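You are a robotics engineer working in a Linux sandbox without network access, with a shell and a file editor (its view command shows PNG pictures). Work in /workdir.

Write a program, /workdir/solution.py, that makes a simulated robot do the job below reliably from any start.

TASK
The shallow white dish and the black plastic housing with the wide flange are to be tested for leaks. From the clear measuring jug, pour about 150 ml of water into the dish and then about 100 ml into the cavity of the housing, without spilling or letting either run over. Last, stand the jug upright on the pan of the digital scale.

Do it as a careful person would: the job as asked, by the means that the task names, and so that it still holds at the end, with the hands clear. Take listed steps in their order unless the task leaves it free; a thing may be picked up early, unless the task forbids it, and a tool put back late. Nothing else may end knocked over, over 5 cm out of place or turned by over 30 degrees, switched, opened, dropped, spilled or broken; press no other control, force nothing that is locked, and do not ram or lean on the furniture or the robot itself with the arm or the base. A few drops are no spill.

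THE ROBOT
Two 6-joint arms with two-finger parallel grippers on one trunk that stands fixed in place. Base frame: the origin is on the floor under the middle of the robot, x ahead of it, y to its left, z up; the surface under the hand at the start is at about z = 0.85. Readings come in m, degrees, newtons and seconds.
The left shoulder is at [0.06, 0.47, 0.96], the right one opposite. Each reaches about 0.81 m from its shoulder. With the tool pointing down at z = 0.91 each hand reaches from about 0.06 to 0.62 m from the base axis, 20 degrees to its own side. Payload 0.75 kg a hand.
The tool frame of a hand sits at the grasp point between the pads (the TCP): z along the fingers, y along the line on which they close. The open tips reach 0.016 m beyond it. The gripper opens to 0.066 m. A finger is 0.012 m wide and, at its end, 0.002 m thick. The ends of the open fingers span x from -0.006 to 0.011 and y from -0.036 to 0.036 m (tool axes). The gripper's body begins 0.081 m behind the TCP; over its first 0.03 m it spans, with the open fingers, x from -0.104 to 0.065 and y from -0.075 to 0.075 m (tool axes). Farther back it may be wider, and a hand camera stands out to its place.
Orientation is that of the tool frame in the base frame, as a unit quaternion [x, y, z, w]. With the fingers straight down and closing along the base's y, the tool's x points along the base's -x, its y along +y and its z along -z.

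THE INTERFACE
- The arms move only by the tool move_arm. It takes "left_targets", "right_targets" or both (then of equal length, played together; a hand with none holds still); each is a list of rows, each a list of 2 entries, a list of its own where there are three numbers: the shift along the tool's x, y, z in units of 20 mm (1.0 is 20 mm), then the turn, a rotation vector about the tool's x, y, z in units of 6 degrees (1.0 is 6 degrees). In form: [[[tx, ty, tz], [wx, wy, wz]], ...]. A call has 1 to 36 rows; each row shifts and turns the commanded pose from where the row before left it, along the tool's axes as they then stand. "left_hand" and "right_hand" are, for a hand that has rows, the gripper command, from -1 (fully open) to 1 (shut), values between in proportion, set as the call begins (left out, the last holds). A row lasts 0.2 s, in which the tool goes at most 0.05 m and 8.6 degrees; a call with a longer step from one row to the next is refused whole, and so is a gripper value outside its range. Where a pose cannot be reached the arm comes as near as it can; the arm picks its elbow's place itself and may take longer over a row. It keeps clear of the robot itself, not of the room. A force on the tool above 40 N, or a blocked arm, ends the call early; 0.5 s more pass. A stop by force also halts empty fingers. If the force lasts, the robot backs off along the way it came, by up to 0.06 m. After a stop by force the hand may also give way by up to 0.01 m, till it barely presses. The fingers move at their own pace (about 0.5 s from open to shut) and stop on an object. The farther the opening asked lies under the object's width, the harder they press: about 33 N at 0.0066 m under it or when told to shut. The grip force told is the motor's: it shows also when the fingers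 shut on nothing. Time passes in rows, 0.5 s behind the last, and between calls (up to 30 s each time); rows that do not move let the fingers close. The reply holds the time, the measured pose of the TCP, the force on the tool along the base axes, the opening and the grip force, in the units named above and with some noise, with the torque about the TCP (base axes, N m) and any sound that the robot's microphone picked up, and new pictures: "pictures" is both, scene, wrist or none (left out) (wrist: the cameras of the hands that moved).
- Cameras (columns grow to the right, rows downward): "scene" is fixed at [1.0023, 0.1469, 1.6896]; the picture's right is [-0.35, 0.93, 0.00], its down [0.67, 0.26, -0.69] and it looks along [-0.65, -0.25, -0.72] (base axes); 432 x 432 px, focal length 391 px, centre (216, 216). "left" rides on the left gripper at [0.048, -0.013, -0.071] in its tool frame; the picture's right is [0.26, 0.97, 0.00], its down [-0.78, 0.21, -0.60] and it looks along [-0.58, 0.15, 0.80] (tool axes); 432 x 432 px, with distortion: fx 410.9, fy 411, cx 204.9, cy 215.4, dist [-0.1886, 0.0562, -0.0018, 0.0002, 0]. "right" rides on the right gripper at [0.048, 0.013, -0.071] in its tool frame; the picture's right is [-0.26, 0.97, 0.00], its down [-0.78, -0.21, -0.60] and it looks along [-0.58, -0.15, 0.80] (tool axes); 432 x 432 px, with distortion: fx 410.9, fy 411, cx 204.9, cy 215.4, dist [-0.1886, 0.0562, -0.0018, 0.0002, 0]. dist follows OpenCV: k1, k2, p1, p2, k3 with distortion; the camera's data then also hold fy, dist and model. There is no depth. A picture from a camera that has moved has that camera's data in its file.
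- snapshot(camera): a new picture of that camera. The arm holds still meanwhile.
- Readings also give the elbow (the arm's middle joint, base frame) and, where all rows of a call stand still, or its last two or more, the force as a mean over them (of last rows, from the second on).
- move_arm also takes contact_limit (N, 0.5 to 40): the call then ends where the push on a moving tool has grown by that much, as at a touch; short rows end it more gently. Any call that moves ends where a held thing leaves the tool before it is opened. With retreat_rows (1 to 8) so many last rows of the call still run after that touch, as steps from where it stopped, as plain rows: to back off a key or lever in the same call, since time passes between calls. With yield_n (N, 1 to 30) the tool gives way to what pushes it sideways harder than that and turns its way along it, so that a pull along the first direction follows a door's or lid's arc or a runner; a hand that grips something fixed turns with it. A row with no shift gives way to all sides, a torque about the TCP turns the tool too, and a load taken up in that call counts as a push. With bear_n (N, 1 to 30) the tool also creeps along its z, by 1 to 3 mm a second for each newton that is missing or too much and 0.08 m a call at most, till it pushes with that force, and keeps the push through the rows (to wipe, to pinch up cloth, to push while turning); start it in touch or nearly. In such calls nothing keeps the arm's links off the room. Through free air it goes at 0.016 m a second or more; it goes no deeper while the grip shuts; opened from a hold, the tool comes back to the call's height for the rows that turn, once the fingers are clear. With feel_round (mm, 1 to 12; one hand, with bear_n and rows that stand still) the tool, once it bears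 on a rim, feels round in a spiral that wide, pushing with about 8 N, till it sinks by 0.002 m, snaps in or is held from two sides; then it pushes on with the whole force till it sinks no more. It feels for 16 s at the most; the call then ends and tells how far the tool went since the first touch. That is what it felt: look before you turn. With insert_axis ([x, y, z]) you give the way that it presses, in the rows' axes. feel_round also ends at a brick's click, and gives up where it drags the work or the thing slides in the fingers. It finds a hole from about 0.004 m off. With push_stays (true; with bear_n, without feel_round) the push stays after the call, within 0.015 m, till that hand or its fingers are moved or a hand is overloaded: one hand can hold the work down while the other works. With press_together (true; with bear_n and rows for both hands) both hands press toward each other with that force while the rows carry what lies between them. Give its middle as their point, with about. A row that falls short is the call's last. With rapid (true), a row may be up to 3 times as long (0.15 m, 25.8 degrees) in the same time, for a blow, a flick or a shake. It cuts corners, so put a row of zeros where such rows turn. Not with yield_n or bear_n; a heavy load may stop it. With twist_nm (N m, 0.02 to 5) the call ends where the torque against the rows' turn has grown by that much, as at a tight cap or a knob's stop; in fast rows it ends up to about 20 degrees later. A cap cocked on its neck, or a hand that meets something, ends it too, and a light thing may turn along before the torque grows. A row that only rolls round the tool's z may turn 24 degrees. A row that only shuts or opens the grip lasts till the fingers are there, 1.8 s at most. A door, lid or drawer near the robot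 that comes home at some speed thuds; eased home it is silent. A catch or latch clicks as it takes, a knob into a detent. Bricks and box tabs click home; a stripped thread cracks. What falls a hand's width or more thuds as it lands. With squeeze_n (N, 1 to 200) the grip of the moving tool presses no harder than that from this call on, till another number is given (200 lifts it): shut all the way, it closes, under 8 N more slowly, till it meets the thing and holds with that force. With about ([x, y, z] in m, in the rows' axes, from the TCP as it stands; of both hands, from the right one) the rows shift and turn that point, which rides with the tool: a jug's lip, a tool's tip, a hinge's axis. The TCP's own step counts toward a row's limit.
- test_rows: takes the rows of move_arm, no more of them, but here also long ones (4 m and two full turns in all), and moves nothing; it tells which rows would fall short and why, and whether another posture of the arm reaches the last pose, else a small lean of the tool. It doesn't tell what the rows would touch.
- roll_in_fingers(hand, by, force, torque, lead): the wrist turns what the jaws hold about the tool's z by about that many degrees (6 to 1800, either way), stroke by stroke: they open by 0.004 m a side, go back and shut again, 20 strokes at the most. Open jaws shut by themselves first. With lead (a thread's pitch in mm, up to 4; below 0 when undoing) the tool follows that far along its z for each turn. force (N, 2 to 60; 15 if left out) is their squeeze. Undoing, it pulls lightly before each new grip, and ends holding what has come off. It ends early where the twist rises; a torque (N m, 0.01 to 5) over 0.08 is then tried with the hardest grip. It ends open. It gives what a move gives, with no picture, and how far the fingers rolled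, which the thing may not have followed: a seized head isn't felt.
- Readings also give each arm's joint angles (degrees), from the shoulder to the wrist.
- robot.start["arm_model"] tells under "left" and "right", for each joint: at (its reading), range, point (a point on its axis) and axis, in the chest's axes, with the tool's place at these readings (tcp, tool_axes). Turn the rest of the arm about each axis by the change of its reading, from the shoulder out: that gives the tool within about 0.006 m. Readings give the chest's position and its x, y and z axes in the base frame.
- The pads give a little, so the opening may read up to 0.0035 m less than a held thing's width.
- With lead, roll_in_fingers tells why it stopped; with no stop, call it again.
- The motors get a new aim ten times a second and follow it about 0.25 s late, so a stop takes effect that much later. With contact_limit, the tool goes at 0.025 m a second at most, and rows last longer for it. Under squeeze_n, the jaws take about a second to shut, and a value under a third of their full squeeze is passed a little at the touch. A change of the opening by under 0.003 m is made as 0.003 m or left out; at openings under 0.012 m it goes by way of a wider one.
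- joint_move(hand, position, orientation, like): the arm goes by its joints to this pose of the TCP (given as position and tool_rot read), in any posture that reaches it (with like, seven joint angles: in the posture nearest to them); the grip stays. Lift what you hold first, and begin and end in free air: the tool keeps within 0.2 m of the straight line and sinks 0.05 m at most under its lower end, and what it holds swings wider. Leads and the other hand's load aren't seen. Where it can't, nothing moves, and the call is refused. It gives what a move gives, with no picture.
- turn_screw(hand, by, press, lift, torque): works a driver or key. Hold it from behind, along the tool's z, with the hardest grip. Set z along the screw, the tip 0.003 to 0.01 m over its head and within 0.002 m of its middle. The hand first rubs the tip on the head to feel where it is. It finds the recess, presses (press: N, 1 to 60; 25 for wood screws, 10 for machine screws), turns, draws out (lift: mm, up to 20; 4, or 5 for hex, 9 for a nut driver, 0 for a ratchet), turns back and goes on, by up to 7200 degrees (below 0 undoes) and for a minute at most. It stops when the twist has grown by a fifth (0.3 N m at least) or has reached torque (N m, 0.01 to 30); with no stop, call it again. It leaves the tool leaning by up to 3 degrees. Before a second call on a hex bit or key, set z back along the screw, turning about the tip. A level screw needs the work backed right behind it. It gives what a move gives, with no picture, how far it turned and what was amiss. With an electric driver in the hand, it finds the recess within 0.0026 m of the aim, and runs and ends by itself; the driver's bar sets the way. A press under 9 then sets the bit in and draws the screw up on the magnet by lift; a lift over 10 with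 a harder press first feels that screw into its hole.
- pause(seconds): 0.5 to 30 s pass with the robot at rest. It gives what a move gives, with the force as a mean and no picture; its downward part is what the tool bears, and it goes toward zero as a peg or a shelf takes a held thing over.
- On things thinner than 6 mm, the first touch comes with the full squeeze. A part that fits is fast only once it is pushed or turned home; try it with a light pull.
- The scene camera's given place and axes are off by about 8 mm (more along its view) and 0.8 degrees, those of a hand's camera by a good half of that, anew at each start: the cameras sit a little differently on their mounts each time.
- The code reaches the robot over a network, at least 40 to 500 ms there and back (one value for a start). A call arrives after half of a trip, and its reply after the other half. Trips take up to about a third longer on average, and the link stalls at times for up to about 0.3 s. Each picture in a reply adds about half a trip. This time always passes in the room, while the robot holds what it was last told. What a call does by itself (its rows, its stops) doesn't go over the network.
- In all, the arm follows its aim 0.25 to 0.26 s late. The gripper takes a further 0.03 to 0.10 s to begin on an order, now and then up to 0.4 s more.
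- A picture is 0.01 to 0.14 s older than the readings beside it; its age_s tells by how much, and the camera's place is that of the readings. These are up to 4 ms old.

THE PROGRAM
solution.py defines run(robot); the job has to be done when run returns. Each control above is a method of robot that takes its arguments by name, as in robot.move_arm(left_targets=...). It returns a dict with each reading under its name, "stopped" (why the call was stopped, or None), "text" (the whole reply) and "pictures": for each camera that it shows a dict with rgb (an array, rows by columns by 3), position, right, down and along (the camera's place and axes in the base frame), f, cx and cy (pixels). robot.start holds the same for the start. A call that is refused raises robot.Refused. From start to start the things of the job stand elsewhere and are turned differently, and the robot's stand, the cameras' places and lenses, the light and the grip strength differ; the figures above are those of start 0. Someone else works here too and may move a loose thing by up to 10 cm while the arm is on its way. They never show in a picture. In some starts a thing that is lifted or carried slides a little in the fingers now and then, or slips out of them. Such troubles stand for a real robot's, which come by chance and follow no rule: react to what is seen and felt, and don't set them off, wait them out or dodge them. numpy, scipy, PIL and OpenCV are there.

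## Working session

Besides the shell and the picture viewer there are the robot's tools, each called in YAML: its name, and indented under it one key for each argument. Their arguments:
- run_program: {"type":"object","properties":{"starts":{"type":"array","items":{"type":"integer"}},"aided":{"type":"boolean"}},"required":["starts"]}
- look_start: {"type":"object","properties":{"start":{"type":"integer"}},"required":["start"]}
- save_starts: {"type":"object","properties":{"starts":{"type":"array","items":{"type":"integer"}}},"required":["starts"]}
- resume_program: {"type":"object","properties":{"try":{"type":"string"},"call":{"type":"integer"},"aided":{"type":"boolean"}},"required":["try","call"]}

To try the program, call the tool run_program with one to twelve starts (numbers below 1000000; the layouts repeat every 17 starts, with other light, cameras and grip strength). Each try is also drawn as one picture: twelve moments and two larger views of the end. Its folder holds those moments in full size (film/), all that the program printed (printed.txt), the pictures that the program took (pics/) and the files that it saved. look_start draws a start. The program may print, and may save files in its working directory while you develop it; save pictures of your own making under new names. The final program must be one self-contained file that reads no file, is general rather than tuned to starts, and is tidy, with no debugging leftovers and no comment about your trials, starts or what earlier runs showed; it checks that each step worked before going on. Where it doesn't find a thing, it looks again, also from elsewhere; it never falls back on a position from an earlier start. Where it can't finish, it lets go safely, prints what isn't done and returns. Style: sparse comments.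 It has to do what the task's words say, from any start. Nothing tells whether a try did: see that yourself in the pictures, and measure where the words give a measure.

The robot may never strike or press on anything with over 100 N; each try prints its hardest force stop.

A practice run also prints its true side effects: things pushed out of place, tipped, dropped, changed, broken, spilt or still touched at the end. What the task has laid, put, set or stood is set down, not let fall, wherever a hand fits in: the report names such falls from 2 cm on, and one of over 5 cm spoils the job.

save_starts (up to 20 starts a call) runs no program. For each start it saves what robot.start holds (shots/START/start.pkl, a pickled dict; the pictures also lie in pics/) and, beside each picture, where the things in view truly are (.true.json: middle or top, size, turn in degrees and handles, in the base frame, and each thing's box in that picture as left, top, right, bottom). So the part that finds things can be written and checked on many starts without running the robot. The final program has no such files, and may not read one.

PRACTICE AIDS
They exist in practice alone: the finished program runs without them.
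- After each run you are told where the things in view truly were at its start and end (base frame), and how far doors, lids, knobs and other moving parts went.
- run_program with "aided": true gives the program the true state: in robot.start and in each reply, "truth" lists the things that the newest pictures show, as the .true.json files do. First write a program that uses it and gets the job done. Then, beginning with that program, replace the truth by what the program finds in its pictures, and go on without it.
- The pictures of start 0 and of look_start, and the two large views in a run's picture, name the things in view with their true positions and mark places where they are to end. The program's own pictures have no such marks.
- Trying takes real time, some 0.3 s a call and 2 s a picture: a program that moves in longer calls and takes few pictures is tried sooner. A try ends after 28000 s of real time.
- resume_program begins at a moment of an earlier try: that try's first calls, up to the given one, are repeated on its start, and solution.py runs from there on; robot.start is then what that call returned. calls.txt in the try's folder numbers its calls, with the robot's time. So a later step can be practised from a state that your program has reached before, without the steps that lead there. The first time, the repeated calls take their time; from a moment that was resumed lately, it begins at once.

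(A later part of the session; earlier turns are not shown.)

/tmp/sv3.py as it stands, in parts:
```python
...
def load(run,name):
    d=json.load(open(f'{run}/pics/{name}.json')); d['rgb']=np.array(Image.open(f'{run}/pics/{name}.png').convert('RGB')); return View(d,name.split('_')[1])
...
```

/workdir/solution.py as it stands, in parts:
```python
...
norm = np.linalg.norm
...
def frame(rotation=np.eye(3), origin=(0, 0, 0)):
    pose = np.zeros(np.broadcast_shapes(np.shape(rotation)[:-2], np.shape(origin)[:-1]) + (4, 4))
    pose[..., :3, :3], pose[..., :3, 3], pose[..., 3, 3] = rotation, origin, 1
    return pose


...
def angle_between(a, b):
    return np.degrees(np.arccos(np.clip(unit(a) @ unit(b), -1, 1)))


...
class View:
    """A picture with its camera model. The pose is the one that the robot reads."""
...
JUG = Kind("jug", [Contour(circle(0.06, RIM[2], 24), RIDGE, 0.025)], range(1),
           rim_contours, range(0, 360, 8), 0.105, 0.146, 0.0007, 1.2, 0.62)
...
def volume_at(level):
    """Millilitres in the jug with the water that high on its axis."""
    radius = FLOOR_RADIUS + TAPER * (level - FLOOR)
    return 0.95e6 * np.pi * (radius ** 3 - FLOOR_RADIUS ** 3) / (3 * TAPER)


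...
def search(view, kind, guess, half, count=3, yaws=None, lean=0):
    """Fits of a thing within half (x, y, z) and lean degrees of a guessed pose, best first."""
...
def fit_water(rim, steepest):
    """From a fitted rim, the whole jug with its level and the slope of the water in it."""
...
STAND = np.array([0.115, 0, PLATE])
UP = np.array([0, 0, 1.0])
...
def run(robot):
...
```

View /tmp/lcd.png

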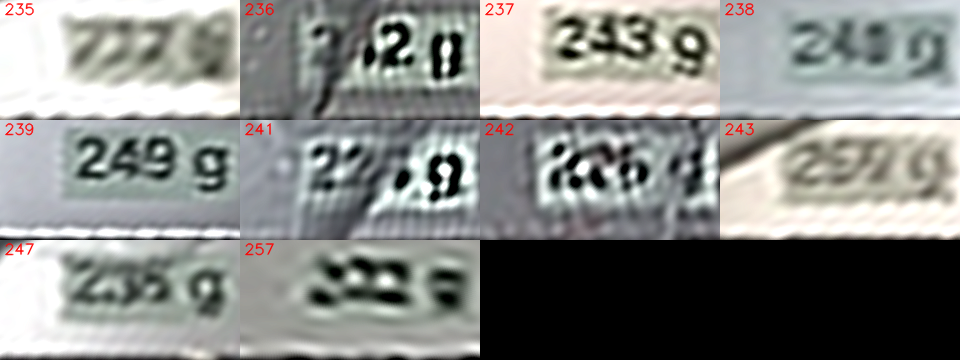

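View /tmp/pud.png

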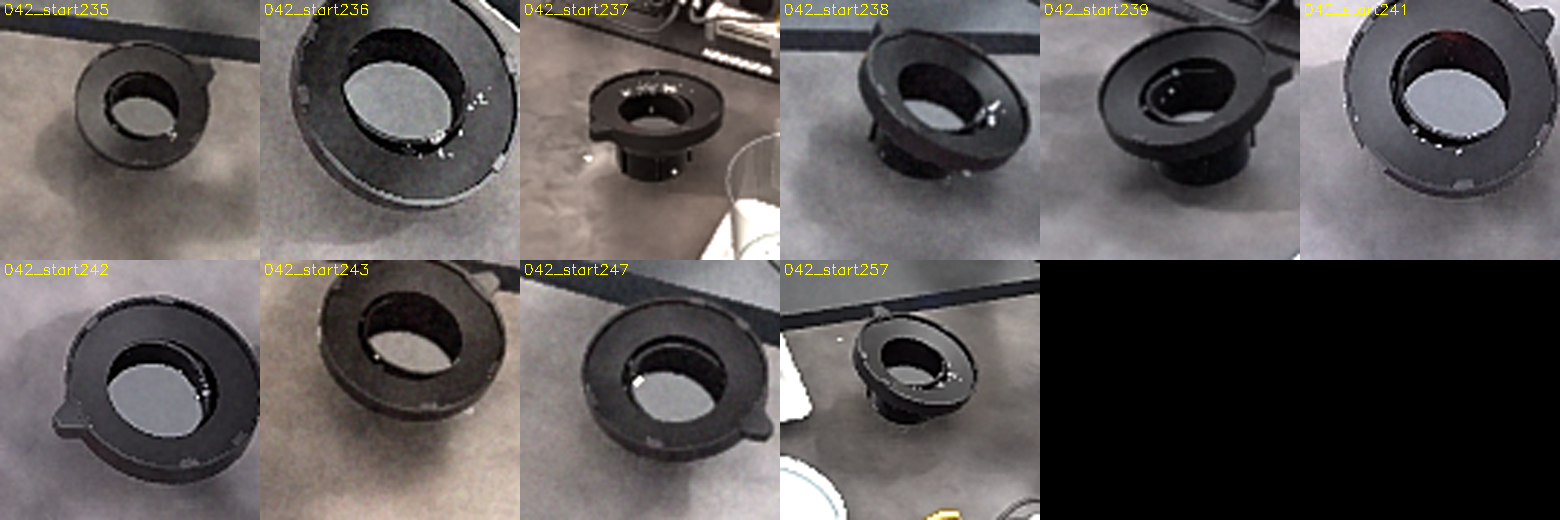

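View /tmp/ends.png

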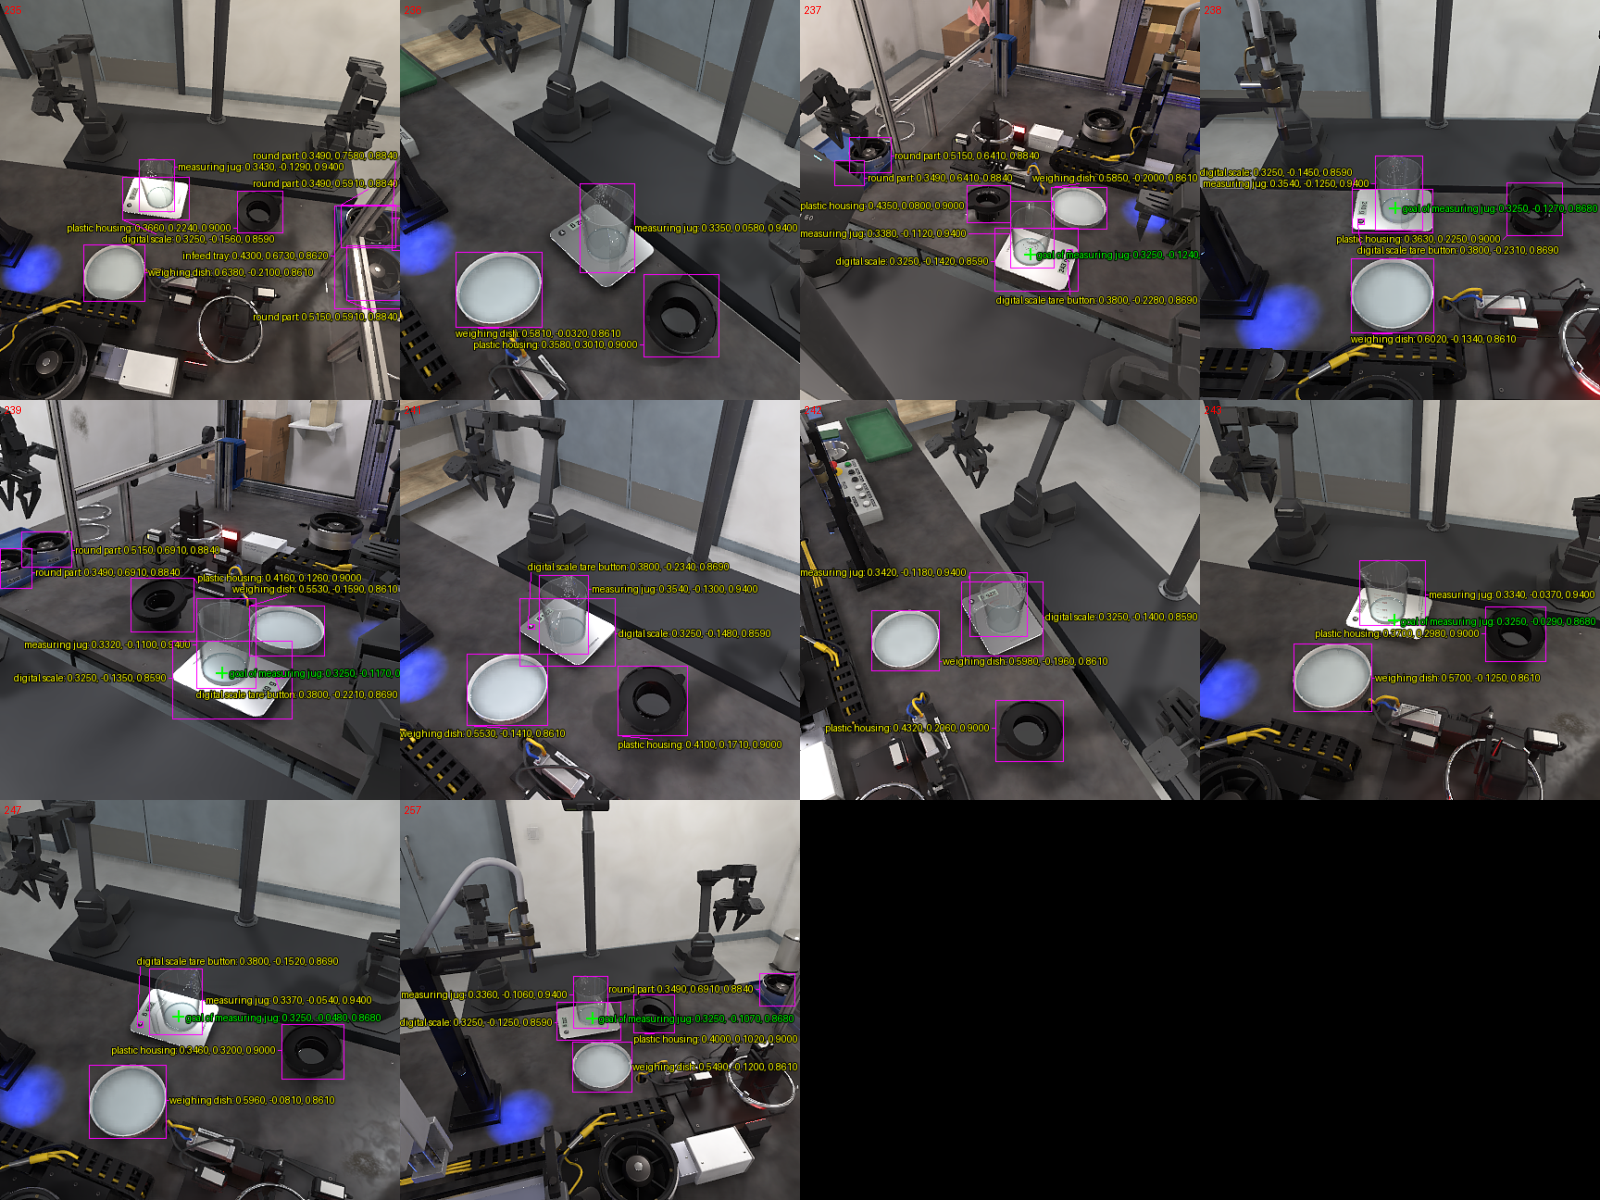

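```bash
cd /workdir; for r in runs/042_*; do echo $r $(grep -v "move_arm$\|snapshot$" $r/calls.txt | head -3); done; cat > /tmp/lv2.py <<'EOF'
import os
os.environ['OMP_NUM_THREADS']='1'; os.environ['OPENBLAS_NUM_THREADS']='1'
import sys,json,glob,numpy as np
from PIL import Image
from multiprocessing import Pool
sys.path.insert(0,'/workdir')
from solution import *
cv2.setNumThreads(1)
def one(run):
    out=[]
    for p in sorted(glob.glob(run+'/pics/*.json')):
        name=p.split('/')[-1][:-5]
        if 'scene' in name or name.startswith('000'): continue
        d=json.load(open(p)); eye=np.array(d['position']); to=STAND+0.12*UP-eye
        if not (0.25<norm(to)<0.38 and angle_between(to,d['along'])<12): continue
        d['rgb']=np.array(Image.open(p[:-4]+'png').convert('RGB')); v=View(d,name.split('_')[1])
        f=fit_water(search(v,JUG,frame(origin=STAND+0.045*UP),(0.04,0.04,0.035),2,None,10)[0],16)
        if f.support.mean()>0.66 and f.support.min()>0.4: out.append('%s%s:%.0f'%(name[:3],name[4],volume_at(f.shape[0])))
    print(run[-3:],' '.join(out),flush=True)
with Pool(2) as p: p.map(one,['runs/042_start%d'%n for n in (237,257,239,238,247,243)],1)
EOF
timeout 240 python /tmp/lv2.py
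```

```text
runs/042_start235
runs/042_start236
runs/042_start237
runs/042_start238
runs/042_start239
runs/042_start241
runs/042_start242
runs/042_start243
runs/042_start247
runs/042_start257
257 021l:325 024l:328 043l:321 045l:318 048l:316 077l:321 079l:323 082l:318 128l:190 131l:192 133l:191 159l:192 161l:191 163l:190 177l:158 179l:159 182l:156 207r:158 211r:160 289r:58 291r:56 293r:60
239 046l:333 048l:333 106l:219 108l:215 141l:217 158l:178 161l:177 191r:174 193r:176 195r:178 268r:77
237 033l:333 035l:337 083l:212 085l:211 107r:212 119l:213 121l:208 138l:212 141l:207 143l:211 171l:211 173l:212 190l:213 192l:212 194l:220 221l:213 224l:213 240l:213 242l:210 244l:212 270l:213 272l:212 286l:215 288l:220 291l:223 318l:212 320l:211 334l:180 336l:177 339l:179 363r:176 365r:177 367r:179 437r:75 439r:77 441r:76
247 016l:326 019l:333 021l:326 065l:173 067l:173 070l:175 100r:166 172r:67 174r:68 176r:71 191r:68
238 016l:332 019l:332 073l:194 093l:182 095l:165 126r:162 128r:168 131r:169 196r:71 198r:71 200r:75
243 016l:338 019l:341 021l:332 074l:195 077l:207 079l:190 111r:190 180r:91 182r:98
```

View /workdir/runs/042_start237/film.png

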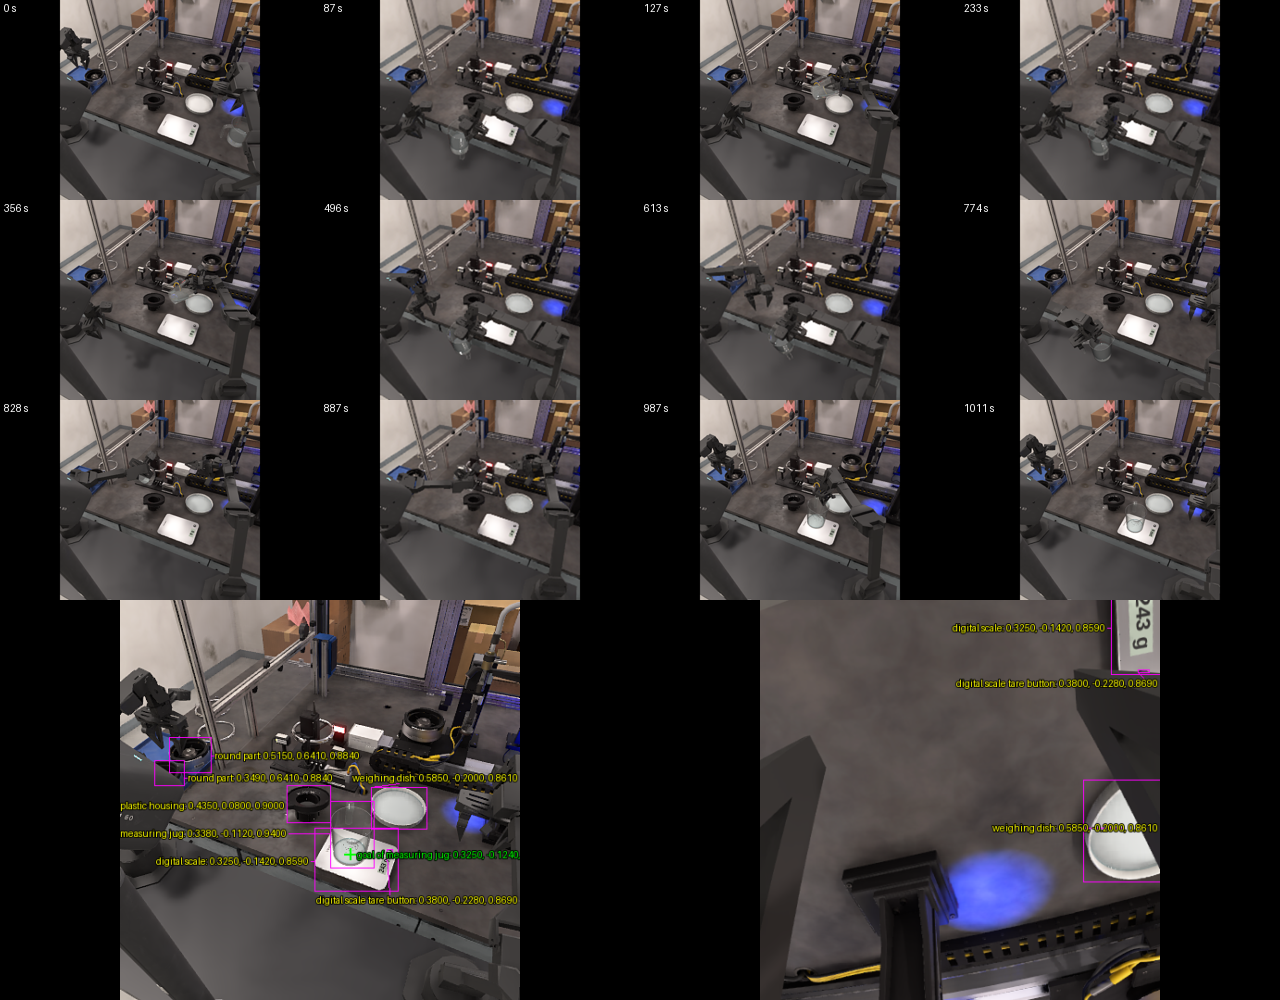

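```bash
cd /workdir; cmp solution.py runs/042_start243/solution.py && echo "identical to the tested file"; grep -n "open(\|pickle\|truth\|dbg\|TODO" solution.py; grep -n "#" solution.py | grep -v -- "-----"; grep -n "^import\|^from\|print(" solution.py
```

```text
identical to the tested file
115:# Contours: a bright line, or the edge of something bright, dark, or bright apart from thin glints.
119:# Where a hand's open fingers stand in its own picture.
335:# Boxes (low corner, high corner): the robot's base plate, the bench and the rig at its back.
423:# The wedge of a finger, with the middle of its tip as the origin.
710:# Balls (x, y, z, radius) that cover a hand, in tool axes.
876:# Millilitres that stay in the jug at a tilt, in degrees.
928:# Ways to hold the jug: the hand, degrees round the rim from the handle, and the fingers' lean.
934:# The jug may truly be tipped this many degrees farther than the arm reads.
936:# Degrees short of pouring at which the jug comes and goes.
938:# New water shows this many degrees later in a vessel that is already wet.
940:# Between steeply leaning fingers the jug tips on by this many degrees for each metre that they close.
2:from dataclasses import dataclass, replace
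3:from itertools import combinations
5:import cv2
6:import numpy as np
7:from scipy.ndimage import gaussian_filter1d, map_coordinates
8:from scipy.spatial.transform import Rotation
1571:                    print(f"{vessel.kind.name}: {first - self.volume:.0f} ml")
1593:                print(f"again: {setback}")
1634:                print(f"again: {setback}")
1670:                print(f"while letting go: {failure}")
1684:            print(f"Not done ({failure}): " + ", ".join(name for name, _ in steps[index:]))
1686:    print("Done.")
```

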